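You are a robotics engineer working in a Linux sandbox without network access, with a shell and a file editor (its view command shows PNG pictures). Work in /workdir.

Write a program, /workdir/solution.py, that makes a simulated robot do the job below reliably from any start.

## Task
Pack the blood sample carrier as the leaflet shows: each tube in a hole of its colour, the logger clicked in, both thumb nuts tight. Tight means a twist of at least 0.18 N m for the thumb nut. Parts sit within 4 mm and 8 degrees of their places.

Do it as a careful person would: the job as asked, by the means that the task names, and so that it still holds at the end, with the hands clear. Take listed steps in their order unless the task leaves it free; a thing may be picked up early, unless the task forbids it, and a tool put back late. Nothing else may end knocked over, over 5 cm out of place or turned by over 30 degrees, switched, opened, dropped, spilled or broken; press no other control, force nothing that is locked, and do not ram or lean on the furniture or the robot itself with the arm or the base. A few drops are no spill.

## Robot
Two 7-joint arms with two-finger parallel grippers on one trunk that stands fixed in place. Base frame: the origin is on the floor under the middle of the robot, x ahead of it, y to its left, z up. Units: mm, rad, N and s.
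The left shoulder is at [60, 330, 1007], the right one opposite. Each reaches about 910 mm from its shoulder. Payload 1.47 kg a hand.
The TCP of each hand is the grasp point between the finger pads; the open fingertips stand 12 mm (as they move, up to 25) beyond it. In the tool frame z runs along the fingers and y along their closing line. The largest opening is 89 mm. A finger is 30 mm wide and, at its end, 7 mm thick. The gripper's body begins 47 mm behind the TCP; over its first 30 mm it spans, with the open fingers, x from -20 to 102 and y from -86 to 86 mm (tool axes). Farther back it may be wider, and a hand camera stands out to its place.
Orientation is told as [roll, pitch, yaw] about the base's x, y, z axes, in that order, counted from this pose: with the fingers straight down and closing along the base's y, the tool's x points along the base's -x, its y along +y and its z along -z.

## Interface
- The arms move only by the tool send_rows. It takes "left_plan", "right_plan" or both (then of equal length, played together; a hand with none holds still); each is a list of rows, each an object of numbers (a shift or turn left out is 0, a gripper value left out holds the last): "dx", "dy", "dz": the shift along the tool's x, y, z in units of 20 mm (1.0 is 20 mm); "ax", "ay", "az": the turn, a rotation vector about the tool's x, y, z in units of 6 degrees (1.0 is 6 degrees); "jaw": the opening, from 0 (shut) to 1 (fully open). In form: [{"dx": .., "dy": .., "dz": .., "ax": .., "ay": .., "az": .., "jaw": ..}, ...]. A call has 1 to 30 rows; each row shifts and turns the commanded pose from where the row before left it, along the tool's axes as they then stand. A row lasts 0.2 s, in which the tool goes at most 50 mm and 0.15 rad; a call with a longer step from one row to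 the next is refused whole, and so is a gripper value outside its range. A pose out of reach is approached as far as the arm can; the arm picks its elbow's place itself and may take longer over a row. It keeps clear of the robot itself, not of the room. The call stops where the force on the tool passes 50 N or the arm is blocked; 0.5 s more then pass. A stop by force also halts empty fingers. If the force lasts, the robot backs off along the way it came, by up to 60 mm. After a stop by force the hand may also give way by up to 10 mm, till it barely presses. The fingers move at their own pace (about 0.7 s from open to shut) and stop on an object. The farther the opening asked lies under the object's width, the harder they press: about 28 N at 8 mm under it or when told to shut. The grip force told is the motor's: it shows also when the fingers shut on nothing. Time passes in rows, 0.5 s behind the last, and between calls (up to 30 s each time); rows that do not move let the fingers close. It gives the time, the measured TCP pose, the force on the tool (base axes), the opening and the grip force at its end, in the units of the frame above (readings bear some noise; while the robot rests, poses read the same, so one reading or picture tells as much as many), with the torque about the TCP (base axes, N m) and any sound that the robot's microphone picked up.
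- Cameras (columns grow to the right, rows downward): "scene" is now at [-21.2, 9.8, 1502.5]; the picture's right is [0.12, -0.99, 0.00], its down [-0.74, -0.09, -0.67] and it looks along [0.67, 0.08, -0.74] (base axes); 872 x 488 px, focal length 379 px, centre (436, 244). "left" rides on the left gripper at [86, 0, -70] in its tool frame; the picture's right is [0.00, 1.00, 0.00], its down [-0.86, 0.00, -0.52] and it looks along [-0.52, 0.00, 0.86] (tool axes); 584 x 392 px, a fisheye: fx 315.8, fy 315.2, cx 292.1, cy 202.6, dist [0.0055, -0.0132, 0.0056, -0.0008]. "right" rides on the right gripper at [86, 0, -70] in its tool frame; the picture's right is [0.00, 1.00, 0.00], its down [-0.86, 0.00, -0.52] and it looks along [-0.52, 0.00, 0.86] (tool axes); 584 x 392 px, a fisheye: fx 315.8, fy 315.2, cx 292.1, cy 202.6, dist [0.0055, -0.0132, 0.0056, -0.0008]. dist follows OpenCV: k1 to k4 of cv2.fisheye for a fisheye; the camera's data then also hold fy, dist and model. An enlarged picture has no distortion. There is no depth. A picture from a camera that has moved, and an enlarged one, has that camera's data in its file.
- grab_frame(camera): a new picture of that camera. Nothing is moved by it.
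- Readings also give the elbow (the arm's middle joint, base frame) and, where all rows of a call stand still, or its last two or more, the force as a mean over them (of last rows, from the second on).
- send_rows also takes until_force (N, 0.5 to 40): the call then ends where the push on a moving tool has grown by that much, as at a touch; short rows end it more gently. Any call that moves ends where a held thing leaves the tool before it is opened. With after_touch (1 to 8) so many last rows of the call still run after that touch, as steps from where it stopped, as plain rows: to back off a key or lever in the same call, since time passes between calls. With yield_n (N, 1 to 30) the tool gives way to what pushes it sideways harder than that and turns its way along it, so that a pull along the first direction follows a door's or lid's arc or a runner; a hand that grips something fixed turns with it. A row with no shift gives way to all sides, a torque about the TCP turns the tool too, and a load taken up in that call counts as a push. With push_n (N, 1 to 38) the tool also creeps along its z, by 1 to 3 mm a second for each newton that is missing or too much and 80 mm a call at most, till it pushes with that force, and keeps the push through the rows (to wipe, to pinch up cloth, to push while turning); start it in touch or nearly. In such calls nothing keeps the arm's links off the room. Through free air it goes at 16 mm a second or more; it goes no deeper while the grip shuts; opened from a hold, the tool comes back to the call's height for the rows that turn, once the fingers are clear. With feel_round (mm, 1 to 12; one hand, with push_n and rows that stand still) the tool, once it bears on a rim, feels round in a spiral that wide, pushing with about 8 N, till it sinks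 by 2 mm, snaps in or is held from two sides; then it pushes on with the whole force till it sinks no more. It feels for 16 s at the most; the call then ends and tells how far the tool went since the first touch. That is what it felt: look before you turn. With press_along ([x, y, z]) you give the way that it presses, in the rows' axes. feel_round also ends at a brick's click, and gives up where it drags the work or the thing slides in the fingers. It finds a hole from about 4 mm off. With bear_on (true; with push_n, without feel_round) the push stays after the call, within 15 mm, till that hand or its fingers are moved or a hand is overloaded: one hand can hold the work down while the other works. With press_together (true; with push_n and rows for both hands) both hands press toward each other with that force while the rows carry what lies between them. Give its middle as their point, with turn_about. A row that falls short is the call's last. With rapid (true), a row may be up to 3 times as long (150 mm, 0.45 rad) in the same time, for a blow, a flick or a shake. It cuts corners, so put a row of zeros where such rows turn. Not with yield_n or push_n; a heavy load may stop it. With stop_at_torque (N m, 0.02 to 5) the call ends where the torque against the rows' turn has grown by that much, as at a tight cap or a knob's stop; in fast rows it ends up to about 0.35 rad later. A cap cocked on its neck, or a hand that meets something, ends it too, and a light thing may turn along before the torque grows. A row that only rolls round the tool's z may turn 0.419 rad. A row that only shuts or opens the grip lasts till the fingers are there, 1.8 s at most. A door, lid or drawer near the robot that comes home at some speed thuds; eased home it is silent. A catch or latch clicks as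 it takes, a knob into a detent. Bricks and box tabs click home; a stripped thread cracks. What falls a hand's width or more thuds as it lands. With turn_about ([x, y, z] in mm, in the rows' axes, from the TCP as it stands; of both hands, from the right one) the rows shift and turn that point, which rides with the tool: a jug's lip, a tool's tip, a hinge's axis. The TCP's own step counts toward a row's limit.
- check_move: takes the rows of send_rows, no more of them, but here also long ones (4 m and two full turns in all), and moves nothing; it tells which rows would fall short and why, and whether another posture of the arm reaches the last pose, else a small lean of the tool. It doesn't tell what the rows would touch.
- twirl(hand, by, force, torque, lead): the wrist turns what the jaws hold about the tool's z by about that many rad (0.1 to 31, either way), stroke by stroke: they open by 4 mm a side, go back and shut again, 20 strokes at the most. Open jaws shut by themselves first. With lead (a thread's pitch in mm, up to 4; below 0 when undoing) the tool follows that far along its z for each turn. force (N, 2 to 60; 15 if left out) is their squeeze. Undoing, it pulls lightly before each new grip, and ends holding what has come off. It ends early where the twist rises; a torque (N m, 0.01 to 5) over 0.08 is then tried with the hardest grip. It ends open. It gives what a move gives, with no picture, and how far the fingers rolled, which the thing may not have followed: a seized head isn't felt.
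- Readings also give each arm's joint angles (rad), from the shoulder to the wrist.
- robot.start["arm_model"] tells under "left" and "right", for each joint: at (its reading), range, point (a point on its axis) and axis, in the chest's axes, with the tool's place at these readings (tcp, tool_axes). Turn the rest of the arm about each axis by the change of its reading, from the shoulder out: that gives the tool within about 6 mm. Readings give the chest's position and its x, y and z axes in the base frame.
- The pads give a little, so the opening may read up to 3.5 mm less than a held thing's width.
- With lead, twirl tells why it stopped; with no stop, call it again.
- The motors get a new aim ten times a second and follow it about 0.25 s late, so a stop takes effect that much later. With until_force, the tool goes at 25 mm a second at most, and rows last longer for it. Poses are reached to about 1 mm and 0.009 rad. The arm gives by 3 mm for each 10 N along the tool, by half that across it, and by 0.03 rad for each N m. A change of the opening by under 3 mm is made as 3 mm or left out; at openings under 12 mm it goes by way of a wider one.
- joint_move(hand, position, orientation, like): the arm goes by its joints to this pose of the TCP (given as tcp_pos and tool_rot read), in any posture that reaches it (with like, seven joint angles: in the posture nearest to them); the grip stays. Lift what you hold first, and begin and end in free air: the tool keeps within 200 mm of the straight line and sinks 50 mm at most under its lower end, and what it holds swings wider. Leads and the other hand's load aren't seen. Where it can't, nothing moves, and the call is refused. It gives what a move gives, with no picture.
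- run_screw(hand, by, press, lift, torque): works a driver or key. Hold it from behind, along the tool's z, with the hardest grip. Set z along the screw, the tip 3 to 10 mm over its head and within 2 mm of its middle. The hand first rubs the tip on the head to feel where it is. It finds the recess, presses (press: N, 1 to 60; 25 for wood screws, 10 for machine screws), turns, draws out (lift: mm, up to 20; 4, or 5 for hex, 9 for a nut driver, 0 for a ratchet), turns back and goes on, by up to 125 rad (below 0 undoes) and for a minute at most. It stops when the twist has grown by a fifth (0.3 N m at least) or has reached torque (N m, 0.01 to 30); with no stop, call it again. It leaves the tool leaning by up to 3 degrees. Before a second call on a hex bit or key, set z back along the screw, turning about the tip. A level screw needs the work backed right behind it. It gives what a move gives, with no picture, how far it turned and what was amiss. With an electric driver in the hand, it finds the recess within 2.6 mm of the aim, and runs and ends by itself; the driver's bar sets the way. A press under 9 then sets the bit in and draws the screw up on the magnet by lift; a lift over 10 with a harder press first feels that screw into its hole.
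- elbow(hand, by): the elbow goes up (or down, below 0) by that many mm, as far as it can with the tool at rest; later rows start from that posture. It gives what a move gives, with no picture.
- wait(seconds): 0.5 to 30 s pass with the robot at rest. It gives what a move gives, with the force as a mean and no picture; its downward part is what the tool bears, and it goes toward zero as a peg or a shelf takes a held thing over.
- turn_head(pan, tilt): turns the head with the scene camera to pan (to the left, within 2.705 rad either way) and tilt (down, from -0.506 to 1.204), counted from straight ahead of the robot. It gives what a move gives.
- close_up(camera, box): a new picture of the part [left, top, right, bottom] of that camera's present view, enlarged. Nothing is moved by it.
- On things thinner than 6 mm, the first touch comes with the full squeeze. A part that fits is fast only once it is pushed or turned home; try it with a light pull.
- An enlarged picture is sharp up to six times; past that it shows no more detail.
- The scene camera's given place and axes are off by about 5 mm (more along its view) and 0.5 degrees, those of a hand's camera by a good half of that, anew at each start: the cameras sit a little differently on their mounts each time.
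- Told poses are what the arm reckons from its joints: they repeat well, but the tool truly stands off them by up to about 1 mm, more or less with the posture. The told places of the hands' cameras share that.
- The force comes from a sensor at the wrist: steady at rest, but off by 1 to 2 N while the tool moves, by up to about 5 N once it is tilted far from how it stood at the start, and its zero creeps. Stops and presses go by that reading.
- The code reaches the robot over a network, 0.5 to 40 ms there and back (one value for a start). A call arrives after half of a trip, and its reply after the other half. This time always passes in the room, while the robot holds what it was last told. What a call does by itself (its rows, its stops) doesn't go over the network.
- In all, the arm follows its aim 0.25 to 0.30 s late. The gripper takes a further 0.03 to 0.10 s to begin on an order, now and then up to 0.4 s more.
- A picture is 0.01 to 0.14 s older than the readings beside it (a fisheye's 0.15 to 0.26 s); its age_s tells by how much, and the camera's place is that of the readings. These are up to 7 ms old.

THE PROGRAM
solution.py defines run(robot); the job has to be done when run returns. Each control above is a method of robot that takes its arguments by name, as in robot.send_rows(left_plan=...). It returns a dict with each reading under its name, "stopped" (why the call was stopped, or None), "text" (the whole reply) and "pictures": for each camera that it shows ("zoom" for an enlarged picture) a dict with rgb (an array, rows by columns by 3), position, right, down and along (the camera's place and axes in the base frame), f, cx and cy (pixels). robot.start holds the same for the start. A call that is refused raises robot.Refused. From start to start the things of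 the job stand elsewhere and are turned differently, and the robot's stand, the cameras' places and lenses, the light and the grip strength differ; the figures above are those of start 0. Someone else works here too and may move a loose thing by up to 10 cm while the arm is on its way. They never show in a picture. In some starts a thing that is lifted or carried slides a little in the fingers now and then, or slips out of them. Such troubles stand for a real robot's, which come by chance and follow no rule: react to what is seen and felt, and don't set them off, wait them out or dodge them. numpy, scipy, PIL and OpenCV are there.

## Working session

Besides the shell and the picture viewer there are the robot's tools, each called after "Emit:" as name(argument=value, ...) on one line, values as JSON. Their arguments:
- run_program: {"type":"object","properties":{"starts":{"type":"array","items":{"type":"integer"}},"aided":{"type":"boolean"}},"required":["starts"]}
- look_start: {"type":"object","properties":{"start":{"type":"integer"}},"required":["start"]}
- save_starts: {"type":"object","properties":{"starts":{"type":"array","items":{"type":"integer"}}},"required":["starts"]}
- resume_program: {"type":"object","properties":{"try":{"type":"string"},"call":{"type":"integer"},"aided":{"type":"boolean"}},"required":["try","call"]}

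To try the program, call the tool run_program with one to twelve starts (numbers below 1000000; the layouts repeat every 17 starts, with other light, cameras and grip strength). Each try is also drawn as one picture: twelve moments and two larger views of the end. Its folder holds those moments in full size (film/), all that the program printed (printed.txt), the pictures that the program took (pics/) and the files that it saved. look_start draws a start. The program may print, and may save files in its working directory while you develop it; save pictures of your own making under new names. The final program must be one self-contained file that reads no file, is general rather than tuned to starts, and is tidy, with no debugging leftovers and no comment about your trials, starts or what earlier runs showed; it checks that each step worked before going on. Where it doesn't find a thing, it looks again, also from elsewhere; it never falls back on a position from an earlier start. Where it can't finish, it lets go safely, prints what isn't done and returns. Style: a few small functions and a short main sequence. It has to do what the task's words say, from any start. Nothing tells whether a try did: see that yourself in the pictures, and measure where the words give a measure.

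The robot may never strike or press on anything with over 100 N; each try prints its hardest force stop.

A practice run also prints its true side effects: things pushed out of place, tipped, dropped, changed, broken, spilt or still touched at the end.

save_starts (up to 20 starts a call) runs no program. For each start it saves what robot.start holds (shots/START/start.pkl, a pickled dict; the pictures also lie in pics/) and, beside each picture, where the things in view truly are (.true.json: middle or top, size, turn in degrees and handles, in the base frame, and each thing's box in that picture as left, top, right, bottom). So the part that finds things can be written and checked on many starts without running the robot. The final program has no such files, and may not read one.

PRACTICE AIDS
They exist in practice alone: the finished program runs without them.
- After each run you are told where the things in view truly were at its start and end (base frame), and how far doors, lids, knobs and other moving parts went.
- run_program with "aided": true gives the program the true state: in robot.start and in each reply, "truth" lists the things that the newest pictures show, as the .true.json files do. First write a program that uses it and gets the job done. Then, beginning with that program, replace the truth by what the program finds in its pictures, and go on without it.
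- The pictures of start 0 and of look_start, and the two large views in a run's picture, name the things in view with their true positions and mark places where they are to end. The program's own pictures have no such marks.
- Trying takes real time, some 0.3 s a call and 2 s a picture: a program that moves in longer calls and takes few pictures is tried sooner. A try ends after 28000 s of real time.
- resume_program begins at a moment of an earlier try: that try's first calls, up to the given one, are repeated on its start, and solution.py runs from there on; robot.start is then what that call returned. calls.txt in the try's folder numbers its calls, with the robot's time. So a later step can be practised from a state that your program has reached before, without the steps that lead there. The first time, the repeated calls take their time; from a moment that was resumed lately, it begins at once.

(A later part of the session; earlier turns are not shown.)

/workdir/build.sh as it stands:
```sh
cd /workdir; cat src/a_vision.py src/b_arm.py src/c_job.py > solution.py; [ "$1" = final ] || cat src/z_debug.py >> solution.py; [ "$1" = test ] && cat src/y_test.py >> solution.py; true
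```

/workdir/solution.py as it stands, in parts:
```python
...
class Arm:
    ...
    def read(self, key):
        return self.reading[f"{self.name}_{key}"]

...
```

```bash
cd /workdir && cat src/b_arm.py
```

```text
# ---------------------------------------------------------------- the arms

class Trouble(Exception):
    """A step did not go as planned."""


FAR_VIEW, NEAR_VIEW = [142, 0, 442, 300], [110, 10, 474, 374]
CAMERA, CAMERA_TILT = np.array([86, 0, -70]), 0.543
FULL_STRETCH = 640


def fingertip(opening):
    """How far the fingertips stand beyond the TCP."""
    return 25 - max(opening - 15, 0) ** 2 / 420


def hand_boxes(opening):
    """Lower and upper corners of the boxes that hold the hand's half on the tool's +y side."""
    tip, inner, links = fingertip(opening), opening / 2, 55 + 0.3 * opening
    boxes = np.array([
        [-15, 15, inner, inner + 7, tip - 40, tip],                         # pad
        [-9, 9, inner, inner + 13.5, tip - 45, tip - 8],                    # back of the finger
        [-15, 15, inner, (inner + 13.5 + links) / 2, -32, tip - 38],        # links
        [-17, 17, inner, links, -77, -32],
        [-20, 28, 0, 52, -80, -47], [-40, 40, 0, 52, -160, -80],            # body
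        [0, 108, 0, 20, -110, -60], [-55, 55, 0, 55, -310, -160]])          # camera, wrist
    return boxes[:, ::2], boxes[:, 1::2]


def lowest(pose, opening):
    """The height of the hand's lowest point."""
    low, high = hand_boxes(opening)
    up = pose[2, :3] * (1, np.sign(pose[2, 1]) * -1, 1)
    return pose[2, 3] + np.minimum(low * up, high * up).sum(1).min()


def clearance(pose, opening, points):
    """The gap between the hand and these points, counted up to 20 mm."""
    points = moved(inv(pose), points)
    points[:, 1] = abs(points[:, 1])
    points = points[(points[:, 1] < 105) & (points[:, 0] > -75) & (points[:, 0] < 130) & (points[:, 2] < 45)]
    low, high = hand_boxes(opening)
    gaps = np.maximum(np.maximum(low[:, None] - points, points - high[:, None]), 0)
    return np.sqrt((gaps ** 2).sum(2).min(initial=400))


class Arm:
    def __init__(self, robot, name):
        self.robot, self.name, self.side = robot, name, 1 if name == "left" else -1
        self.shoulder = np.add(robot.start["chest position"], (60, 330 * self.side, 0))
        self.reading, self.sounds = robot.start, ""
        self.mount, self.offset, self.balance = np.eye(4), np.zeros(3), None    # calibration
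        self.aim = self.pose()                  # the pose last commanded
        self.load = np.zeros((0, 3))            # points of the held thing, in the tool's frame
        self.keep_off = np.zeros((0, 3))        # points at the back that no path may come near
        self.rest = frame(570, 500 * self.side, 1100) @ tool(0, 0.2)

    def read(self, key):
        return self.reading[f"{self.name}_{key}"]

    def pose(self):
        pose = frame(*self.read("tcp_pos"))
        pose[:3, :3] = Rotation.from_euler("xyz", self.read("tool_rot")).as_matrix() @ np.diag([-1, 1, -1])
        return frame(*self.offset) @ pose

    def to_wrist(self, pose):
        return pose[:3, 3] - 246.9 * pose[:3, 2] - self.shoulder

    def stretch(self, pose):
        """How far upper arm and forearm have to span for this pose."""
        span = self.to_wrist(pose)
        axial = span @ pose[:3, 2]
        return np.hypot(axial, np.sqrt(span @ span - axial ** 2) - 76)

    def bearing(self, pose):
        """The direction of the arm, and how far the hand is twisted from it."""
        x, y, _ = self.to_wrist(pose)
        arm = np.arctan2(y, x)
        return arm, (np.arctan2(pose[0, 1], -pose[1, 1]) - arm + np.pi) % (2 * np.pi) - np.pi

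    def strain(self, pose):
        """How awkward a pose is: far out, close in or with a twisted wrist."""
        stretch, twist = self.stretch(pose), abs(self.bearing(pose)[1])
        if stretch > FULL_STRETCH or twist > 2.5:
            return np.inf
        return (max(stretch - 610, 0) + max(430 - norm(self.to_wrist(pose)[:2]), 0)) / 25 + 0.3 * twist ** 2

    def in_reach(self, pose):
        """The pose, drawn towards the shoulder as far as is needed."""
        inward = (self.shoulder - pose[:3, 3])[:2]
        for _ in range(300):
            if self.stretch(pose) > FULL_STRETCH + 3:
                pose = frame(*inward / norm(inward)) @ pose
        return pose

    def off_back(self, pose):
        """The pose, drawn back as far as is needed to keep hand and load off the leaflet."""
        for _ in range(12):
            near = len(self.load) and len(self.keep_off) and cKDTree(self.keep_off).query(
                moved(pose, self.load), distance_upper_bound=12)[0].min() < 12
            if near or clearance(pose, 89, self.keep_off) < 12:
                pose = frame(x=-5) @ pose
        return pose

    def path(self, start, end, step):
        """Poses on the way, turning the wrist the way round that keeps it off its stops."""
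        first, last = sum(self.bearing(start)), sum(self.bearing(end))
        tilt = turn_of(inv(frame(yaw=-first) @ start) @ frame(yaw=-last) @ end)
        shift = end[:3, 3] - start[:3, 3]
        count = int(np.ceil(max(norm(shift) / step, (abs(last - first) + norm(tilt)) / 0.14, 1e-3)))
        poses = [frame(*(start[:3, 3] + t * shift), t * (last - first)) @ frame(*-start[:3, 3]) @ start
                 @ motion([0, 0, 0, *(t * tilt)]) for t in np.arange(1, count + 1) / count]
        swing = abs(last - first) > 0.3
        return [self.in_reach(self.off_back(pose) if swing and 2 < k < count - 3 else pose)
                for k, pose in enumerate(poses)]

    def call(self, control, **arguments):
        try:
            self.reading = getattr(self.robot, control)(**arguments)
        except self.robot.Refused as refusal:
            self.aim = self.pose()
            raise Trouble(str(refusal)) from refusal
        self.sounds += str(self.reading.get("heard", ""))

    def send(self, poses, jaw=None, **guards):
        """Play one row for each pose; tells whether an asked-for touch or twist ended them."""
        rows = []
        for pose in poses:
            step = inv(self.aim) @ pose
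            shift, turn = step[:3, 3].round(1), np.degrees(turn_of(step)).round(2)     # the rows' resolution
            rows.append(dict(zip(("dx", "dy", "dz", "ax", "ay", "az"), map(float, [*shift / 20, *turn / 6]))))
            self.aim = self.aim @ motion([*shift, *np.radians(turn)])
        if jaw is not None:
            rows[0]["jaw"] = float(np.clip(jaw / 89, 0, 1))
        self.call("send_rows", **{f"{self.name}_plan": rows}, **guards)
        stopped = self.reading["stopped"] or ""
        if "as far along" in stopped and "until_force" in guards:
            self.aim = at_height(self.aim, self.pose()[2, 3])
        elif stopped or "out of reach" in self.reading["text"] or "feel_round" in guards:
            self.aim = self.pose()
            if not (guards and "asked" in stopped or "feel_round" in guards):
                raise Trouble(stopped or f"the {self.name} arm cannot reach there")
        return bool(stopped)

    def go(self, *goals, step=32, pause=0, jaw=None, **guards):
        poses = [self.aim]
        for goal in goals:
            poses += self.path(poses[-1], goal, step)
        poses = poses[1:] + pause * poses[-1:]
        return any(self.send(poses[k:k + 30], jaw, **guards) for k in range(0, len(poses), 30))

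    def home_in(self, pose, heights, point=np.eye(4)):
        """Come down over a pose, correcting by the readings; gives the aim that truly brings the point there."""
        aim = pose
        for height in heights:
            if self.go(raised(aim, height), step=8, pause=1, until_force=5):
                break
            aim = frame(*0.6 * ((raised(pose, height) - self.pose()) @ point)[:3, 3]) @ aim
        return aim

    def jaw(self, opening):
        self.go(pause=2, jaw=opening)
        return self.read("width")

    def unfold(self):
        """Into the rest pose, in a posture that leaves the wrist free to turn both ways."""
        with suppress(Trouble):
            self.go(frame(*np.subtract((450, 450 * self.side, 1100), self.aim[:3, 3])) @ self.aim)
        angles = Rotation.from_matrix(self.rest[:3, :3] @ np.diag([-1, 1, -1])).as_euler("xyz")
        self.call("joint_move", hand=self.name, position=self.rest[:3, 3].tolist(),
                  orientation=angles.tolist(), like=[0, 0.3, 0, 1.6, 0, 1.2, 0])
        self.aim = frame(*self.offset) @ self.rest

    def look(self, box):
        """A picture with the arm at rest."""
        self.go(pause=2)
        lag = inv(self.aim) @ self.pose()
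        if norm(lag[:3, 3]) > 2.5 or norm(turn_of(lag)) > 0.015:
            self.aim = self.pose()
        shot = self.robot.close_up(camera=self.name, box=box)["pictures"]["zoom"]
        if self.balance is None:
            self.balance = BENCH_COLOUR / np.median(shot["rgb"][100:440].reshape(-1, 3), axis=0)
        low, high = hand_boxes(self.read("width"))
        fingers = [moved(self.pose(), np.array(list(product(*zip(a, b)))) * (1, side, 1))
                   for a, b in zip(low[:4], high[:4]) for side in (1, -1)]
        return Picture(shot, self.balance, self.mount, self.offset, fingers)

    def viewpoint(self, target, distance, attitude):
        """The pose from which the target shows above the fingers."""
        sight = np.array([-np.sin(CAMERA_TILT - 0.2), 0, np.cos(CAMERA_TILT - 0.2)])
        return frame(*target) @ attitude @ frame(*(-distance * sight - CAMERA))


# ---------------------------------------------------------------- choosing grips

@dataclass(eq=False)
class Grip:
    pose: np.ndarray            # the hand's pose on the thing
    width: float
    opening: float              # before gripping and after letting go
    cost: float


def grips(kind):
    """All ways to hold a thing from above, with the hand leaning about its closing line."""
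    found = []
    for (heading, width, depth, shifts, play), lean in product(kind.holds, np.radians(np.arange(-30, 56, 5))):
        for shift, flip in product(shifts, (0, np.pi) if kind.turns == 1 else (0,)):
            top = 80 if kind is PACK else kind.height
            cover = depth - 15 * abs(np.sin(lean))
            tip = frame(yaw=heading + flip) @ frame(shift + cover / 2 * np.tan(lean), 0, top - cover)
            cost = (lean / 0.5) ** 2 * (3 if lean < 0 else 1) + (shift / 25) ** 2
            found.append(Grip(tip @ tool(0, lean) @ frame(z=-fingertip(width)), width, width + play, cost))
    return found


def stance(arm, kind, grip, pose, points, ceiling, drops=(0,)):
    """The best way to be at a thing with this grip: (cost, the thing's pose so turned, drop), or None."""
    options = []
    for turn, drop in product(range(kind.turns), drops):
        turned = pose @ frame(yaw=2 * np.pi * turn / kind.turns)
        strain = max(arm.strain(place @ grip.pose) for place in (raised(turned, drop), at_height(turned, ceiling)))
        if strain < np.inf:
            options.append((strain + drop / 10, turned, drop))
    best = None
    for cost, turned, drop in sorted(options, key=lambda option: option[0]):
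        if best is None or cost + 0.4 < best[0]:
            gap = clearance(raised(turned, drop) @ grip.pose, grip.opening, points)
            if gap > 2 and (best is None or cost + 8 / gap < best[0]):
                best = (cost + 8 / gap, turned, drop)
    return best
```

```bash
cd /workdir && cat src/c_job.py
```

```text
# ---------------------------------------------------------------- the bench

def leaflet_points(pictures):
    """Points all over the leaflet, which leans back from a straight foot and runs out of the pictures' top."""
    lids, foot = [solid for p in pictures for lid in spot(p, LID) for solid in lid.solids()], []
    for picture in pictures:
        for blob in picture.blobs("white", picture.cover(lids) > 0, 3):
            if blob[:, 0, 1].min() < 3 and cv2.contourArea(blob) > 1200:
                rim = picture.ground(blob[:, 0], BENCH)
                lanes = np.round(rim[:, 1] / 12)
                foot += [rim[lanes == lane][rim[lanes == lane, 0].argmin()] for lane in np.unique(lanes)]
    if len(foot) < 12:
        return np.zeros((0, 3))
    x, y, _ = np.transpose(foot)
    on_line = max((abs(x - x[k] - slope * (y - y[k])) < 5 for k in range(len(x)) for slope in np.arange(-0.6, 0.6, 0.02)),
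                  key=np.sum)
    line, margin = np.polyfit(y[on_line], x[on_line], 1), max(LEAFLET_WIDTH - np.ptp(y[on_line]), 10)
    return np.array([(np.polyval(line, lane) + 0.2 * z, lane, BENCH + z) for z in range(0, 300, 12)
                     for lane in np.arange(y[on_line].min() - margin, y[on_line].max() + margin, 12)])


def apart(a, b):
    return norm(a[:2, 3] - b[:2, 3])


def inside(points, position):
    """How far a position lies inside the ground plan of these points."""
    return cv2.pointPolygonTest(cv2.convexHull(np.float32(points[:, :2])), position[:2].tolist(), True)


class Bench:
    """What is known of the things on the bench, and the looking that keeps it true."""

    def __init__(self, robot):
        self.arms = [Arm(robot, "left"), Arm(robot, "right")]
        self.things, self.carrier, self.carrying = [], None, None
        self.views = []         # pictures of the carrier, taken since the present step met trouble
        self.leaflet, self.extent = np.zeros((0, 3)), np.zeros((0, 3))

    def loose(self, kind):
        return [t for t in self.things if t.kind is kind and t.seat is None]

    def solids(self, *but):
        """The solids that hide what is behind them."""
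        return [solid for t in self.things if t not in but for solid in t.solids()[t.kind is LID:]]

    def points(self, *but):
        return np.vstack([t.points() for t in self.things if t not in but] + [self.leaflet])

    def ceiling(self):
        """The height at which things are carried over all the others."""
        return max([BENCH + POST_TOP] + [solid[:, 2].max() for solid in self.solids()]) + 10

    def rise(self, arm):
        arm.go(raised(arm.aim, max(self.ceiling() - lowest(arm.aim, arm.read("width")), 0)))

    def park(self, arm):
        if not np.allclose(arm.aim, arm.rest, atol=5):
            self.rise(arm)
            arm.go(arm.rest)

    def travel(self, arm, *goals, **options):
        """Move one arm over the things, with the other one out of its way."""
        self.park(self.arms[arm is self.arms[0]])
        self.rise(arm)
        if abs(arm.read("joint angles")[2]) > 1.5:
            log("unfold", np.array(arm.read("joint angles")))
            arm.unfold()
        arm.go(*goals, **options)

    def is_free(self, thing):
        """Whether a thing seen could truly stand there: not in the leaflet, not in another thing."""
        beside = self.leaflet[abs(self.leaflet[:, 1] - thing.pose[1, 3]) < 12]
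        return beside[:, 0].min(initial=np.inf) > thing.pose[0, 3] and not any(
            inside(other.solids()[0], thing.pose[:3, 3]) > -5
            for other in self.things if other.kind is not STAND or not thing.kind.base)

    def take_stock(self, pictures):
        """Forget the things that have gone from their places, and take in those newly seen."""
        for thing in [t for t in self.things if t.seat is None and t.kind not in (STAND, CARRIER)]:
            fits = [fit([picture], thing.pose, thing.kind.outlines, others=self.solids(thing)) for picture in pictures]
            if max((support for _, support, visible, _ in fits if visible > 0.6), default=1) < 0.4:
                log("gone", thing.kind.name, thing.pose)
                self.things.remove(thing)
        for kind, count in STOCK.items():
            if sum(t.kind is kind for t in self.things) < count:
                for thing in sorted((t for picture in pictures for t in spot(picture, kind)), key=lambda t: -t.score):
                    if sum(t.kind is kind for t in self.things) < count and self.is_free(thing):
                        log("found", kind.name, thing.score, thing.pose)
                        self.things.append(thing)

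    def survey(self, lanes=(400, 135), x=590):
        """Look over the whole bench, each hand over its own half."""
        pictures = []
        for arm, y in product(self.arms, lanes):
            self.travel(arm, frame(x, y * arm.side, 1160) @ tool(0, 0.36), jaw=89)
            pictures.append(arm.look(FAR_VIEW))
        if not len(self.leaflet):
            self.leaflet = leaflet_points(pictures)
            for arm in self.arms:
                arm.keep_off = self.leaflet
        self.take_stock(pictures)
        for picture in pictures: log("survey", pic=picture, draw=[(t.pose, t.kind) for t in self.things])
        self.extent = np.vstack([self.extent] + [t.solids()[0] for t in self.things])
        tubes = np.array([t.pose[:2, 3] for t in self.things if t.kind.base and t.seat is None])
        if len(tubes) == 8:
            x, y = np.linalg.svd(tubes - tubes.mean(0))[2][0]
            self.things = [t for t in self.things if t.kind is not STAND]
            self.things.append(Thing(STAND, frame(*tubes.mean(0), BENCH, np.arctan2(y, x))))

    def find(self, *kinds):
        """Looks over the bench, then from other places, till all things of these kinds are known."""
        for view in (((400, 135), 590), ((520, 280, 20), 640), ((280, 0), 500)):
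            if any(sum(t.kind is kind for t in self.things) < STOCK[kind] for kind in kinds):
                self.survey(*view)
        if not self.loose(kinds[0]):
            raise Trouble(f"no {kinds[0].name} found")
        return self.loose(kinds[0])

    def set_carrier(self, pose):
        self.carrier.pose = pose
        for thing in self.things:
            if thing.seat is not None:
                thing.pose = pose @ thing.seat

    def view_carrier(self, arm, *attitudes):
        """A picture of the carrier for each heading, lean and roll of the hand."""
        pictures = []
        for heading, lean, roll in attitudes:
            attitude = tool(heading - 0.3 * arm.side, lean) @ frame(yaw=roll)
            self.travel(arm, arm.viewpoint(self.carrier.pose[:3, 3] + (0, 0, DECK), self.distance(), attitude), jaw=89)
            pictures.append(arm.look(FAR_VIEW))
        return pictures

    def distance(self):
        return 330 + self.ceiling() - (BENCH + POST_TOP + 10)

    def review(self):
        """Find the carrier anew; once the lid is on, it is told by the lid."""
        top = next((t for t in self.things if t.kind is LID and t.seat is not None), self.carrier)
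        self.views = self.view_carrier(self.arms[int(top.pose[1, 3] < 0)], (-0.5, 0.4, 0), (0.5, 0.4, 0))
        pose, support, _, _ = fit(self.views, top.pose, top.kind.outlines, others=self.solids(self.carrier, top) * (top is self.carrier),
                                  reaches=(20, 12, 8, 5, 3, 2))
        for picture in self.views: log("review", support, pose, top.pose, pic=picture, draw=[(pose, top.kind)])
        if support > 0.55:
            return self.set_carrier(pose @ inv(top.pose) @ self.carrier.pose)
        found = [t for picture in self.views for t in spot(picture, CARRIER)]
        if not found:
            raise Trouble("the carrier does not show")
        self.set_carrier(max(found, key=lambda t: t.score).pose)

    def calibrate(self, arm, first):
        """Find how the hand's camera truly sits, from several views of the carrier that both arms then agree on."""
        pictures = self.view_carrier(arm, (0, 0.5, 0), (-0.6, 0.5, -1.3), (0, 0.8, 0), (0.6, 0.5, 1.3))
        pose, support, _, mount = fit(pictures, self.carrier.pose, CARRIER.outlines,
                                      (30, 30, 0.2, 1e-4, 1e-4, 0.3, 5, 5, 5, 0.02, 0.02, 0.02),
                                      self.solids(self.carrier), reaches=(20, 12, 8, 5, 3, 2))
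        log("calibrated", arm.name, support, mount[:3, 3], turn_of(mount), pose)
        if support < 0.6:
            raise Trouble("the carrier does not show clearly")
        if first:
            self.set_carrier(at_height(pose, BENCH))
        offset = (self.carrier.pose - pose)[:3, 3]
        arm.mount, arm.offset, arm.aim = arm.mount @ mount, arm.offset + offset, frame(*offset) @ arm.aim

    def face(self, logger):
        """Find out on which side the logger has its display."""
        views = []
        for arm, side, askew, (flip, lean) in product(self.arms, (1, -1), (0, 0.4, -0.4, 0.8, -0.8), ((0, 0.9), (np.pi, -0.25))):
            x, y = side * logger.pose[:2, 1]
            view = arm.viewpoint(logger.pose[:3, 3] + (0, 0, 70), 280, tool(np.arctan2(y, x) + askew + flip, lean))
            if clearance(view, 89, self.leaflet) > 15:
                views.append((arm.strain(view) + abs(askew), arm, view, side))
        for _, arm, view, side in sorted(views, key=lambda v: v[0])[:3]:
            self.travel(arm, view)
            picture = arm.look(FAR_VIEW)
            pose, support, _, _ = fit([picture], logger.pose, LOGGER.outlines, others=self.solids(logger))
            display, body = (picture.share("orange", moved(pose, np.array(list(product(range(-7, 8), [-8 * side], zs)))))
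                             for zs in (range(69, 77), range(56, 63)))
            log("face", support, display, body, pic=picture, draw=[(pose, LOGGER)])
            if support > 0.6 and body > 0.8:
                logger.pose, logger.faced = pose @ frame(yaw=np.pi * ((display < 0.5) != (side > 0))), True
                return
        self.things.remove(logger)
        raise Trouble("the logger's display does not show")


# ---------------------------------------------------------------- planning moves

@dataclass(eq=False)
class Move:
    cost: float
    arm: Arm
    grip: Grip
    thing: Thing
    start: np.ndarray           # the thing's poses, turned so that the grip fits them
    goal: np.ndarray
    drop: float
    held: np.ndarray = None     # its pose in the hand


def stances(bench, kind, pose, points, ways, drops=(0,)):
    """Those of the ways (arm, grip) that work at this pose, each with its stance."""
    points, ceiling = points[norm(points[:, :2] - pose[:2, 3], axis=1) < 350], bench.ceiling()
    found = {way: stance(way[0], kind, way[1], pose, points, ceiling, drops) for way in ways}
    return {way: found[way] for way in found if found[way]}


def best_move(thing, starts, ends):
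    return min((Move(way[1].cost + starts[way][0] + cost, *way, thing, starts[way][1], goal, drop)
                for way, (cost, goal, drop) in ends.items()), key=lambda move: move.cost, default=None)


def direct(bench, thing, goal, points):
    """The best move that brings the thing to the goal in one grip, or None."""
    starts = stances(bench, thing.kind, thing.pose, points, product(bench.arms, grips(thing.kind)))
    return best_move(thing, starts, stances(bench, thing.kind, goal, points, starts, thing.kind.drops))


def detour(bench, thing, goal, later):
    """The best move to a free spot from which the goal can be reached, then among the points `later`."""
    kind, points = thing.kind, bench.points(thing)
    ways = list(product(bench.arms, grips(kind)))
    starts, ends = stances(bench, kind, thing.pose, points, ways), stances(bench, kind, goal, later, ways, kind.drops)
    tree, spots = cKDTree(np.vstack([points, later])[:, :2]), []
    for x, y, yaw in product(range(520, 760, 20), range(-400, 401, 20), np.arange(0, 2 * np.pi / kind.turns, np.pi / 4)):
        spot = frame(x, y, BENCH, yaw)
        ground = moved(spot, kind.skin[kind.skin[:, 2] < kind.skin[:, 2].min() + 1])
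        room = tree.query(ground[:, :2])[0].min()
        if room > 18 and inside(bench.extent, ground[ground[:, 0].argmin()]) > 0:
            spots.append((1500 / room + apart(spot, goal) / 10 + apart(spot, thing.pose) / 20 + x / 10, spot))
    for _, spot in sorted(spots, key=lambda s: s[0])[:60 if starts and ends else 0]:
        move = best_move(thing, starts, stances(bench, kind, spot, points, starts))
        if move and stances(bench, kind, spot, later, ends):
            return move
    raise Trouble(f"no hand can bring the {kind.name} to its place")


# ---------------------------------------------------------------- moving things

def pick(bench, move):
    """Look at the thing from close by, grip it and lift it."""
    arm, grip, thing, kind, pose = move.arm, move.grip, move.thing, move.thing.kind, move.start
    log("==", kind.name, arm.name, move.cost, "width", grip.width, "lean", np.degrees(np.arccos(-grip.pose[2, 2])), "drop", move.drop, np.array(arm.read("joint angles")))
    hand = pose @ grip.pose
    bench.travel(arm, raised(hand, bench.ceiling() - lowest(hand, grip.opening)), jaw=grip.opening + 10)
    for close in (False, True):
        if close and arm.go(raised(hand, min(45, arm.aim[2, 3] - hand[2, 3])), until_force=5):
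            raise Trouble(f"the hand met something over the {kind.name}")
        picture = arm.look(NEAR_VIEW)
        pose, support, visible, _ = fit([picture], pose, kind.outlines, (*ON_BENCH[:5], 0.3 if kind.turns <= 2 else 1e-5),
                                        bench.solids(thing), reaches=(20, 10, 5, 3, 2))
        log("  at", kind.name, support, visible, pose, pic=picture, draw=[(pose, kind)])
        if support < 0.4:
            bench.things.remove(thing)
            raise Trouble(f"the {kind.name} is not where it was")
        shift, thing.pose, hand = apart(pose @ grip.pose, hand), pose, pose @ grip.pose
        if shift > 10:
            raise Trouble(f"the {kind.name} has moved")
    move.start = pose
    arm.go(raised(hand, 40), jaw=grip.opening)
    if arm.go(arm.home_in(hand, (36, 33)), step=5, until_force=5):
        raise Trouble(f"the fingers met something at the {kind.name}")
    held = inv(arm.pose()) @ pose
    width = arm.jaw(grip.width - 10)
    log("  gripped", width, arm.read("grip_force"), held @ grip.pose)
    bench.things.remove(thing)
    if abs(width - grip.width) > 3.5:
        arm.jaw(grip.opening)
        raise Trouble(f"the {kind.name} is not in the grip")
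    move.held = frame(y=-(held @ grip.pose)[1, 3]) @ held
    bench.carrying, arm.load = move, moved(held, kind.skin[::7])
    arm.go(raised(hand, 45), step=10)
    arm.go(at_height(pose, bench.ceiling()) @ grip.pose)


def measure(bench, arm, kind, held):
    """From one picture: the carrier's pose, and the pose of the held thing in the hand."""
    picture, hand = arm.look(NEAR_VIEW), arm.pose()
    pose, support, visible, _ = fit([picture], hand @ held, kind.outlines, (1, 0.3, 1, 0.003, 0.02, 0.01), pivot=hand,
                                    reaches=(20, 10, 5, 3, 2))
    hiding = bench.solids(bench.carrier) + Thing(kind, pose).solids()[kind is LID:]
    carrier, csupport, cvisible, _ = fit([picture], bench.carrier.pose, CARRIER.outlines, (3, 3, 0.1, 1e-4, 1e-4, 0.03), hiding)
    log("  held", support, visible, inv(hand) @ pose @ inv(held), "carrier", csupport, cvisible, carrier,
        pic=picture, draw=[(pose, kind), (carrier, CARRIER)])
    if csupport < (0.2 if kind is NUT else 0.45):
        raise Trouble("the carrier is not where it was")
    if csupport > 0.85 and kind not in (LID, NUT):
        bench.set_carrier(at_height(carrier, BENCH))
    return inv(hand) @ pose if support > 0.5 else held


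def lower(arm, held, goal, entry, drop, feel=False):
    """Lower the held thing to its goal, gently where it enters its hole; tells whether it got there."""
    def gap():
        log("    gap", (arm.pose() @ held)[:3, 3] - goal[:3, 3], turn_of(arm.pose() @ held @ inv(goal)), arm.read("ft_force"))
        return (arm.pose() @ held)[2, 3] - goal[2, 3]

    if arm.go(raised(goal, entry + 10) @ inv(held), step=5, until_force=5):
        return False
    aim = arm.home_in(goal @ inv(held), (entry + 7, entry + 4, entry + 2), held)
    arm.go(raised(aim, entry - 4), step=1.5, until_force=4)
    if entry:
        arm.go(raised(aim, drop or -2), step=3 if gap() < entry - 2.5 else 1, until_force=6)
    if feel and gap() > entry - 2.5:
        arm.go(pause=3, push_n=6, feel_round=3, press_along=(-arm.aim[2, :3]).tolist())
    return gap() < (entry + drop) / 2


def release(bench, move, pose):
    move.arm.jaw(move.grip.opening)
    bench.carrying, move.arm.load, move.thing.pose = None, np.zeros((0, 3)), pose
    bench.things.append(move.thing)
    move.arm.go(raised(move.arm.aim, 25), step=8)
    bench.rise(move.arm)


def set_down(bench, move, pose):
    """Put the held thing on the bench or back in its stand."""
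    arm, held = move.arm, move.held
    arm.go(*(at_height(place, bench.ceiling()) @ inv(held) for place in (arm.aim @ held, pose)))
    lower(arm, held, pose, 30 if move.thing.kind.base else 0, 0)
    release(bench, move, pose)


def insert(bench, move, entry):
    """Put the held thing in its seat in the carrier, which it enters `entry` mm above it."""
    arm, kind, seat = move.arm, move.thing.kind, inv(bench.carrier.pose) @ move.goal
    tops = [t.pose[2, 3] + t.kind.height for t in bench.things if t.seat is not None and kind is not NUT]
    hover = bench.ceiling() if kind is LID else max(tops + [move.goal[2, 3] + entry]) + 12
    arm.go(at_height(move.goal, bench.ceiling()) @ inv(move.held))
    for k, (x, y) in enumerate(((0, 0), (0, 0), (0, 0), (1, 0), (-0.5, 0.9), (-0.5, -0.9), (-1.6, 0), (0.8, 1.4), (0.8, -1.4))):
        arm.go(at_height(bench.carrier.pose @ seat, hover) @ inv(move.held), step=15)
        held = move.held if k == 1 else measure(bench, arm, kind, move.held)
        goal = frame(x, y) @ bench.carrier.pose @ seat
        arm.go(at_height(goal, hover) @ inv(held))
        if lower(arm, held, goal, entry, move.drop, feel=kind is NUT):
            move.thing.seat = seat
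            return release(bench, move, bench.carrier.pose @ seat)
    raise Trouble(f"the {kind.name} does not go in")


def sits(bench, thing, pictures):
    """Whether the pictures show the thing in its seat."""
    pose, support, visible, _ = fit(pictures, thing.pose, thing.kind.outlines, (2, 2, 2, 0.01, 0.01, 0.03), bench.solids(thing))
    log("  placed", support, visible, inv(thing.pose) @ pose, pic=pictures[0], draw=[(pose, thing.kind)])
    return support > 0.5 and norm((pose - thing.pose)[:3, 3]) < 6


def pack(bench, kind, seat, entry):
    """Bring a loose thing of this kind to its seat, by way of a free spot if one grip cannot do it."""
    seated = Thing(kind, bench.carrier.pose @ seat, seat=seat)
    if bench.views and sits(bench, seated, bench.views):
        return bench.things.append(seated)
    for _ in range(3):
        things, goal = bench.find(kind), bench.carrier.pose @ seat
        if kind is LOGGER and not things[0].faced:
            bench.face(things[0])
        moves = [move for thing in things if (move := direct(bench, thing, goal, bench.points(thing)))]
        if moves:
            move = min(moves, key=lambda m: m.cost)
            pick(bench, move)
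            insert(bench, move, entry)
            if sits(bench, move.thing, [move.arm.look(NEAR_VIEW)]):
                return
            bench.things.remove(move.thing)
            raise Trouble(f"the {kind.name} does not show in its seat")
        move = detour(bench, things[0], goal, bench.points(things[0]))
        log("detour", move.goal)
        pick(bench, move)
        set_down(bench, move, move.goal)
    raise Trouble(f"the {kind.name} stays out of reach")


def free_nuts(bench):
    """Move out those nuts that could not be taken to both posts once the lid is on."""
    closed = [Thing(LID, bench.carrier.pose @ frame(z=LEDGE)), bench.carrier] + bench.loose(STAND)
    later = np.vstack([t.points() for t in closed] + [bench.leaflet])
    for nut, x in zip(sorted(bench.find(NUT), key=lambda t: (inv(bench.carrier.pose) @ t.pose)[0, 3]), POSTS):
        goal = bench.carrier.pose @ frame(x, 0, THREAD_TOP)
        ways = stances(bench, NUT, nut.pose, later, product(bench.arms, grips(NUT)))
        if all(grip.cost + cost > 4 for (_, grip), (cost, _, _) in ways.items()):
            move = detour(bench, nut, goal, later)
            log("detour", move.goal)
            pick(bench, move)
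            set_down(bench, move, move.goal)


# ---------------------------------------------------------------- pressing and screwing

def press_pose(bench):
    """An arm, and its pose with the shut fingers on the logger's top."""
    logger = next(t for t in bench.things if t.kind is LOGGER)
    top, points, options = moved(logger.pose, np.array([0, 0, LOGGER.height])), bench.points(logger), []
    for arm, heading, lean in product(bench.arms, np.radians(np.arange(-90, 91, 15)), np.radians(np.arange(0, 46, 5))):
        hand = frame(*top) @ tool(heading, lean) @ frame(15 * (lean > 0), 0, -fingertip(0))
        if arm.stretch(raised(hand, 45)) < FULL_STRETCH and (gap := clearance(raised(hand, -2), 0, points)) > 1.5:
            options.append((lean + 0.5 / gap + 0.1 * abs(arm.bearing(hand)[1]), arm, hand))
    if not options:
        raise Trouble("no hand can press on the logger")
    return min(options, key=lambda option: option[0])[1:]


def click_home(bench):
    """Press the logger down till it clicks."""
    arm, hand = press_pose(bench)
    bench.travel(arm, raised(hand, bench.ceiling() - lowest(hand, 0)), jaw=0)
    for force in (18, 26):
        arm.go(raised(hand, 12), step=15)
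        arm.go(raised(hand, -1.6 * force), step=2, until_force=force)
        log("pressed", (arm.pose() - hand)[:3, 3], arm.read("ft_force"), arm.reading.get("heard"), hand)
        if any("snap" in a.sounds for a in bench.arms):
            return bench.rise(arm)
    raise Trouble("the logger has not clicked")


def stroke(bench, nut):
    """The arm, the grip and the headings for the longest clockwise stroke on a nut."""
    points, options = bench.points(nut), []
    for arm, grip in product(bench.arms, grips(NUT)):
        facing, run = arm.bearing(frame(*nut.pose[:3, 3]) @ tool(0, 0))[0], []
        for heading in facing + np.linspace(1.6, -1.6, 27):
            hand = frame(*nut.pose[:3, 3], heading) @ grip.pose
            clear = clearance(raised(hand, THREAD_FOOT - nut.seat[2, 3]), grip.opening, points) > 2.5
            run = run + [heading] if clear and arm.stretch(raised(hand, 25)) < FULL_STRETCH - 5 else []
            if len(run) > 5:
                options.append((grip.cost + 25 / len(run), arm, grip, run))
    if not options:
        raise Trouble("no hand can turn the thumb nut")
    return min(options, key=lambda option: option[0])[1:]


def over_nut(bench, arm, grip, nut, heading):
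    """Look at the nut on its post and bring the open fingers round it; gives the post's axis as the arm meets it."""
    hand = frame(*nut.pose[:3, 3], heading) @ grip.pose
    bench.travel(arm, raised(hand, bench.ceiling() - nut.pose[2, 3]), jaw=grip.opening + 10)
    arm.go(raised(hand, 24), step=10)
    picture = arm.look(NEAR_VIEW)
    pose, support, visible, _ = fit([picture], nut.pose, NUT.outlines, (9, 9, 0.01, 1e-4, 1e-4, 1e-5), reaches=(40, 20, 10, 5, 3, 2))
    log("  nut", support, visible, pose, nut.pose, pic=picture, draw=[(pose, NUT)])
    if support < 0.5:
        raise Trouble("the thumb nut does not show on its post")
    aim = arm.home_in(frame(*pose[:3, 3], heading) @ grip.pose, (24, 21, 18))
    if arm.go(aim, step=4, until_force=5, jaw=grip.opening):
        raise Trouble("the fingers met something at the thumb nut")
    return (aim @ inv(grip.pose))[:2, 3]


def screw_down(bench, x):
    """Run the nut down its post in light strokes, then tighten it step by step with a hard grip."""
    nut = next(t for t in bench.things if t.kind is NUT and t.seat is not None and abs(t.seat[0, 3] - x) < 1)
    arm, grip, headings = stroke(bench, nut)
    log("stroke", arm.name, np.degrees(np.arccos(-grip.pose[2, 2])), np.degrees(headings[0]), np.degrees(headings[-1]))
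    axis = over_nut(bench, arm, grip, nut, np.mean(headings))

    def level(heading):
        return max(nut.seat[2, 3] - (headings[0] - heading) * PITCH / (2 * np.pi), THREAD_FOOT)

    def felt():
        """The sideways push, and the twist about the post."""
        push, lever = arm.read("ft_force"), (arm.pose()[:3, 3] - (*axis, 0)) / 1000
        return np.array([*push[:2], (arm.read("moment") + np.cross(lever, push))[2]])

    def turn(squeeze, count, rows):
        """One stroke; the axis then gives way to the push felt. Tells the twist that the nut bore at the end."""
        back = [*np.arange(sum(arm.bearing(arm.pose())), headings[0], 0.13), headings[0]]
        arm.send([frame(*axis, BENCH + nut.seat[2, 3], heading) @ grip.pose for heading in back])
        free = felt()
        if abs(arm.jaw(grip.width - squeeze) - grip.width) > 3.5:
            raise Trouble("the thumb nut is not in the grip")
        first = felt() - free
        trace = [first[2]]
        for k in range(1, count, rows):
            arm.send([frame(*axis, BENCH + level(heading), heading) @ grip.pose for heading in headings[k:k + rows]])
            trace.append((felt() - free)[2])
            if (felt() - free)[2] > 0.32:
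                break
        nut.seat, last = at_height(nut.seat, level(sum(arm.bearing(arm.pose())))), felt()
        bench.set_carrier(bench.carrier.pose)
        force = arm.read("grip_force")
        arm.jaw(grip.opening)
        last -= felt()      # the sensor's zero changes with the posture
        axis[:] += 0.1 * (first + last)[:2].clip(-8, 8)
        log("  stroke", squeeze, last[2], nut.seat[2, 3], force, first[:2], last[:2], axis, *trace)
        return last[2]

    twist = 0
    for _ in range(80):
        snug = twist > 0.1 and nut.seat[2, 3] < THREAD_FOOT + 1.5
        twist = turn(grip.width, 6, 1) if snug else turn(6, len(headings), len(headings))
        if snug and twist > 0.25:
            return bench.rise(arm)
    raise Trouble("the thumb nut does not come tight")


# ---------------------------------------------------------------- the job

def let_go(bench):
    """Put back what is still held, or else lower it till it stands; then open the fingers and lift them."""
    move = bench.carrying
    if move and abs(move.arm.jaw(move.grip.width - 10) - move.grip.width) < 3.5:
        try:
            set_down(bench, move, move.start)
        except Trouble:
            sink = moved(move.arm.aim, move.arm.load)[:, 2].min(initial=move.arm.aim[2, 3]) - BENCH
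            with suppress(Trouble):
                move.arm.go(raised(move.arm.aim, -sink * bool(bench.carrying)), step=4, until_force=4)
    bench.carrying = None
    for arm in bench.arms:
        arm.load = np.zeros((0, 3))
        if arm.read("grip_force") > 5:
            arm.jaw(arm.read("width") + 8)
        bench.rise(arm)


def prepare(bench):
    for arm in bench.arms:
        arm.unfold()
    bench.carrier = bench.find(CARRIER)[0]
    for arm in bench.arms[::-1]:
        bench.calibrate(arm, arm is bench.arms[-1])
    bench.things, bench.leaflet = [bench.carrier], np.zeros((0, 3))
    bench.find(*STOCK)


def steps():
    """The leaflet's steps: name, action and its arguments."""
    yield "look over the bench", prepare
    yield "make the thumb nuts reachable", free_nuts
    yield "put in the rack", pack, RACK, frame(0, POCKET, FLOOR), DECK - FLOOR
    for (colour, x), y in product(HOLE_COLUMNS.items(), HOLE_ROWS):
        yield f"put in a {colour} tube", pack, TUBES[colour], frame(x, POCKET + y, FLOOR + 8), 34
    for x in PACK_SLOTS:
        yield "put in a cool pack", pack, PACK, frame(x, SLOT_ROW, FLOOR), DECK - FLOOR
    yield "put in the logger", pack, LOGGER, frame(0, SLOT_ROW, FLOOR), DECK - FLOOR
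    yield "click the logger in", click_home
    yield "put on the lid", pack, LID, frame(0, 0, LEDGE), 18
    for x in POSTS:
        yield "put on a thumb nut", pack, NUT, frame(x, 0, THREAD_TOP), POST_TOP - THREAD_TOP
    for x in POSTS:
        yield "tighten a thumb nut", screw_down, x


def attempt(bench, name, action, *arguments):
    bench.views = []
    for again in range(6):
        try:
            log("#####", name, dump(bench))
            if again and action is not prepare:
                bench.review()
            action(bench, *arguments)
            return True
        except Trouble as trouble:
            print(f"Trouble ({name}): {trouble}")
            log("TROUBLE", trouble)
            with suppress(Trouble):
                let_go(bench)
    return False


def run(robot):
    bench, left = Bench(robot), list(steps())
    while left and attempt(bench, *left[0]):
        left.pop(0)
    for arm in bench.arms:
        with suppress(Trouble):
            bench.park(arm)
    print("Not done: " + "; ".join(step[0] for step in left) if left else "The carrier is packed.")
```

```bash
cd /workdir && cat src/z_debug.py; cat dropt.py; cat resume.py; cat rep.sh; cat mont.py; ls runs | tail -30; ls runs/044_start115 runs/044_start115/film
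```

```text
# ---- development only
_N = [0]
def _fmt(a):
    if isinstance(a, np.ndarray) and a.shape == (4, 4):
        r = np.degrees(turn_of(a))
        return "<%.1f %.1f %.1f|%.1f %.1f %.1f>" % (*a[:3, 3], *r)
    if isinstance(a, np.ndarray): return "[" + " ".join(("%.3f" if abs(a).max() < .03 else "%.1f") % v for v in a) + "]"
    if isinstance(a, (float, np.floating)): return "%.2f" % a
    return str(a)
_LOG = open("log.txt", "w")
def log(*args, pic=None, draw=()):
    tag = ""
    if pic is not None:
        _N[0] += 1; tag = "#%d" % _N[0]
        im = np.ascontiguousarray(np.clip(pic.rgb[..., ::-1], 0, 255).astype(np.uint8))
        for pose, kind in draw:
            for V, c in kind.outlines:
                cv2.polylines(im, [np.round(pic.hull(moved(pose, V)) * 16).astype(np.int32)], True, (0, 255, 255), 1, cv2.LINE_AA, 4)
        cv2.imwrite("o%03d.jpg" % _N[0], im)
        pickle.dump(dict(camera=pic.camera, focal=pic.focal, centre=pic.centre, draw=[(p, k.name) for p, k in draw], **pic.debug), open("o%03d.pkl" % _N[0], "wb"))
    print(*map(_fmt, args), tag, file=_LOG, flush=True)
_look = Arm.look
def _look2(self, box):
    p = _look(self, box); p.debug = dict(hand=self.pose(), width=self.read("width"), balance=self.balance, jpg=cv2.imencode(".png", np.clip(p.rgb[..., ::-1], 0, 255).astype(np.uint8))[1]); return p
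Arm.look = _look2
_send = Arm.send
_SEEN = set()
def _send2(self, poses, jaw=None, **guards):
    try: return _send(self, poses, jaw, **guards)
    finally:
        o = self.reading
        ex = [l for l in o["text"].split("\n") if l.split(":")[0] not in self.robot.start and not any(k in l for k in ("mean force", "joints allow", "stops so far", "as much as was asked"))]
        if ex: log("   >>", o["t"], ex)
Arm.send = _send2

import pickle, time
class _Counting:
    def __init__(self, robot): self._r, self.calls, self.start, self.Refused = robot, 0, robot.start, robot.Refused
    def __getstate__(self): return {}
    def __getattr__(self, name):
        if name.startswith("_"): raise AttributeError(name)
        def call(**kw):
            self.calls += 1
            return getattr(self._r, name)(**kw)
        return call
_run = run
def run(robot):
    t0 = time.time()
    _run(_Counting(robot))
    log("real", time.time() - t0, "cpu", time.process_time())

def dump(bench):
    n = bench.arms[0].robot.calls
    pickle.dump(dict(things=[(t.kind.name, t.pose, t.seat, t.faced) for t in bench.things], leaflet=bench.leaflet, extent=bench.extent,
                     arms=[(a.mount, a.offset, a.balance, a.aim, a.sounds) for a in bench.arms]), open("state%d.pkl" % n, "wb"))
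    return n
def restore(robot, blob, calls):
    import base64
    d = pickle.loads(base64.b64decode(blob)); bench = Bench(robot); robot.calls = calls
    kinds = {k.name: k for k in [*STOCK, STAND]}
    bench.things = [Thing(kinds[k], p, seat=s, faced=f) for k, p, s, f in d["things"]]
    bench.carrier = [t for t in bench.things if t.kind is CARRIER][0]; bench.leaflet, bench.extent = d["leaflet"], d["extent"]
    for a, v in zip(bench.arms, d["arms"]): a.mount, a.offset, a.balance, a.aim, a.sounds = v; a.keep_off = bench.leaflet
    return bench
_Picture = Picture.__init__
TRUTH = {}
_call = _Counting.__getattr__
def _call2(self, name):
    f = _call(self, name)
    def call(**kw):
        r = f(**kw)
        if r.get("truth"): TRUTH["now"] = r["truth"]
        return r
    return call
_Counting.__getattr__ = _call2
_measure = measure
def measure(bench, arm, kind, held):
    new = _measure(bench, arm, kind, held)
    if TRUTH:
        t = TRUTH["now"]; t = t if isinstance(t, list) else [x for v in t.values() for x in v]
        mid = lambda h: moved(arm.pose() @ h, np.array([0, 0, kind.height / 2]))
        best = min(t, key=lambda x: norm(np.array(x["centre"]) - mid(new)))
        log("   TRUE", {k: v for k, v in best.items() if k != "box"}, "before", mid(held), "after", mid(new), "offset", arm.offset)
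    return new
# python3 dropt.py RUN CALL FIRST_STEP N_STEPS 'python code run first'
import sys,base64,os
run,call,first,n=sys.argv[1],int(sys.argv[2]),int(sys.argv[3]),int(sys.argv[4])
blob=base64.b64encode(open(f'runs/{run}/state{call}.pkl','rb').read())
code=''.join('    '+l+'\n' for l in sys.argv[5].split('\n'))
open('src/y_test.py','w').write(f'''
def fumble(bench, kind, turn, height=15, which=0, to=None):
    thing = bench.loose(kind)[which]; pts = bench.points(thing)
    starts = stances(bench, kind, thing.pose, pts, product(bench.arms, grips(kind)))
    move = best_move(thing, starts, starts); pick(bench, move); arm = move.arm
    pose = arm.aim @ move.held
    if to is not None: pose = frame(to[0] - pose[0, 3], to[1] - pose[1, 3]) @ pose; arm.go(pose @ inv(move.held))
    pose = pose @ motion([0, 0, 0, *turn]); pose = raised(pose, BENCH + height - moved(pose, kind.skin)[:, 2].min())
    arm.go(at_height(pose, arm.aim[2, 3]) @ inv(move.held)); arm.go(pose @ inv(move.held), step=10)
    arm.jaw(move.grip.opening); arm.go(arm.aim @ frame(z=-40), step=5); bench.carrying = None; arm.load = np.zeros((0, 3)); bench.rise(arm)

def run(robot):
    bench = restore(_Counting(robot), {blob!r}, {call})
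{code}
    for step in list(steps())[{first}:][:{n}]:
        if not attempt(bench, *step): break
    for arm in bench.arms: bench.park(arm)
''')
os.system('sh build.sh test')
# python3 resume.py RUN CALL FIRST_STEP [N_STEPS]
import sys,base64,os
run,call,first=sys.argv[1],int(sys.argv[2]),int(sys.argv[3]); n=int(sys.argv[4]) if sys.argv[4:] else 99
blob=base64.b64encode(open(f'runs/{run}/state{call}.pkl','rb').read())
open('src/y_test.py','w').write(f'''
def run(robot):
    bench = restore(_Counting(robot), {blob!r}, {call})
    for step in list(steps())[{first}:][:{n}]:
        if not attempt(bench, *step): break
    for arm in bench.arms: bench.park(arm)
''')
os.system('sh build.sh test')
# brief report of a run's log
for d in "$@"; do echo "--- $d"; grep -h "TROUBLE\|detour\|face\|press\|>>\|real\|gone\|unfold\|^stroke\|tight\|^recover" runs/$d/log.txt | grep -v "^#####\|heard: snap" | cut -c1-${W:-170}; tail -3 runs/$d/printed.txt | grep -i "error"; done
import sys,cv2,numpy as np
# usage: mont.py out cols size rot files...
out,cols,size,rot=sys.argv[1],int(sys.argv[2]),int(sys.argv[3]),int(sys.argv[4])
ims=[]
for f in sys.argv[5:]:
    im=cv2.imread(f)
    if rot: im=im[::-1,::-1]
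    s=size/max(im.shape[:2]); im=cv2.resize(im,None,fx=s,fy=s,interpolation=cv2.INTER_AREA if s<1 else cv2.INTER_CUBIC)
    cv2.putText(im,f.split('/')[-1][:-4],(4,14),0,.45,(0,255,255),1)
    ims.append(im)
H=max(i.shape[0] for i in ims);W=max(i.shape[1] for i in ims)
rows=(len(ims)+cols-1)//cols
M=np.zeros((rows*H,cols*W,3),np.uint8)
for k,i in enumerate(ims): M[k//cols*H:k//cols*H+i.shape[0],k%cols*W:k%cols*W+i.shape[1]]=i
cv2.imwrite(out,M)
033_start100
033_start101
033_start102
033_start103
033_start104
033_start105
033_start106
033_start107
034_start104
035_start104
036_start104
037_start104
038_start104
039_start104
040_start108
040_start109
040_start110
040_start111
040_start112
040_start113
040_start114
040_start115
040_start116
040_start117
040_start118
040_start119
041_start112
042_start115
043_start115
044_start115
runs/044_start115:
calls.txt
film
film.png
log.txt
o001.jpg
o001.pkl
o002.jpg
o002.pkl
o003.jpg
o003.pkl
o004.jpg
o004.pkl
o005.jpg
o005.pkl
o006.jpg
o006.pkl
o007.jpg
o007.pkl
o008.jpg
o008.pkl
pics
printed.txt
solution.py
state126.pkl

runs/044_start115/film:
00_114s.png
01_122s.png
02_129s.png
03_129s.png
04_135s.png
05_147s.png
06_157s.png
07_166s.png
08_178s.png
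09_178s.png
10_188s.png
11_190s.png
```

View /workdir/runs/044_start115/film.png

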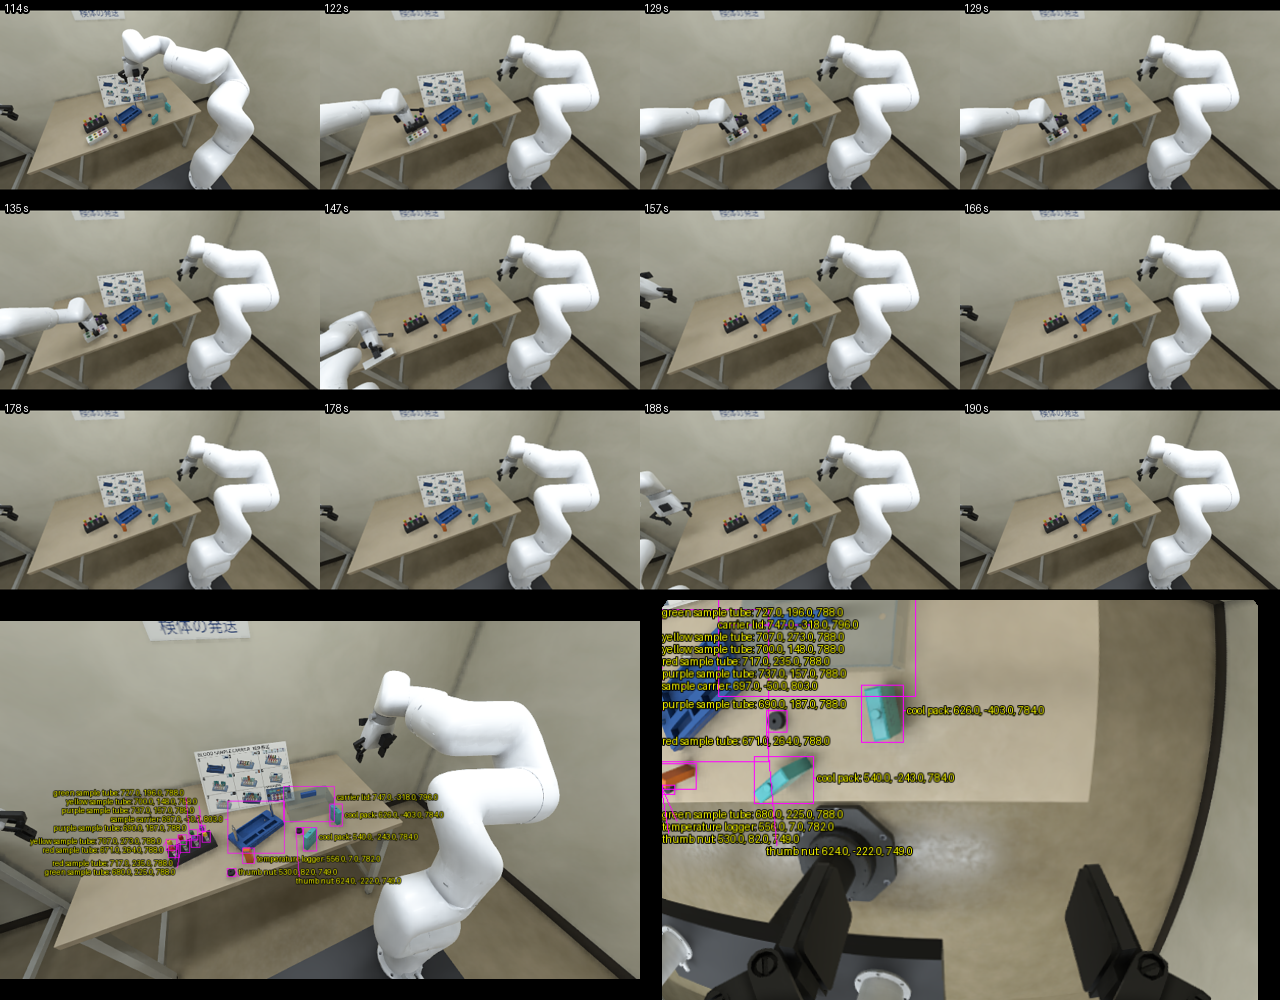

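```bash
cd /workdir && cat runs/044_start115/log.txt | cut -c1-200; tail -25 runs/044_start115/calls.txt | cut -c1-220; cat runs/044_start115/printed.txt; tail -8 runs/044_start115/solution.py | cut -c1-200 | grep -v restore
```

```text
== rack left 1.42 width 56 lean 0.00 drop 0 [-0.1 0.1 -0.2 1.7 0.1 1.2 -0.4] 
  at rack 1.00 1.00 <574.4 195.6 740.0|0.0 -0.0 107.2> #1
  at rack 1.00 1.00 <574.2 195.7 740.0|0.0 -0.0 107.2> #2
  gripped 56.00 26.80 <-0.7 -0.2 0.6|0.0 0.1 0.1> 
   >> 148.30 ['heard: thud, thud'] 
survey #3
survey #4
survey #5
survey #6
v #7
v #8
104 161.3 s send_rows
105 162.2 s send_rows
106 162.3 s close_up
107 163.0 s send_rows
108 166.2 s send_rows
109 166.9 s send_rows
110 168.3 s send_rows
111 169.3 s send_rows
112 169.3 s close_up
113 170.1 s send_rows
114 172.5 s send_rows
115 173.5 s send_rows
116 173.5 s close_up
117 174.6 s send_rows
118 177.6 s send_rows
119 178.3 s send_rows
120 180.3 s send_rows
121 181.3 s send_rows
122 181.3 s close_up
123 182.1 s send_rows
124 185.7 s send_rows
125 187.5 s send_rows
126 187.5 s close_up
127 188.3 s send_rows
128 190.2 s send_rows
    for h, l in ((0, 0.9), (0.3, -0.25)):
        with suppress(Trouble):
            bench.travel(arm, raised(arm.viewpoint(np.array([620, 430, 770]), 280, tool(h, l)), 30)); log("v", pic=arm.look(FAR_VIEW))
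    dump(bench)

    for step in list(steps())[2:][:0]:
        if not attempt(bench, *step): break
    for arm in bench.arms: bench.park(arm)
```

```bash
cd /workdir && sh build.sh && python3 -c "import ast;ast.parse(open('solution.py').read())"
```

```text
(no output)
```

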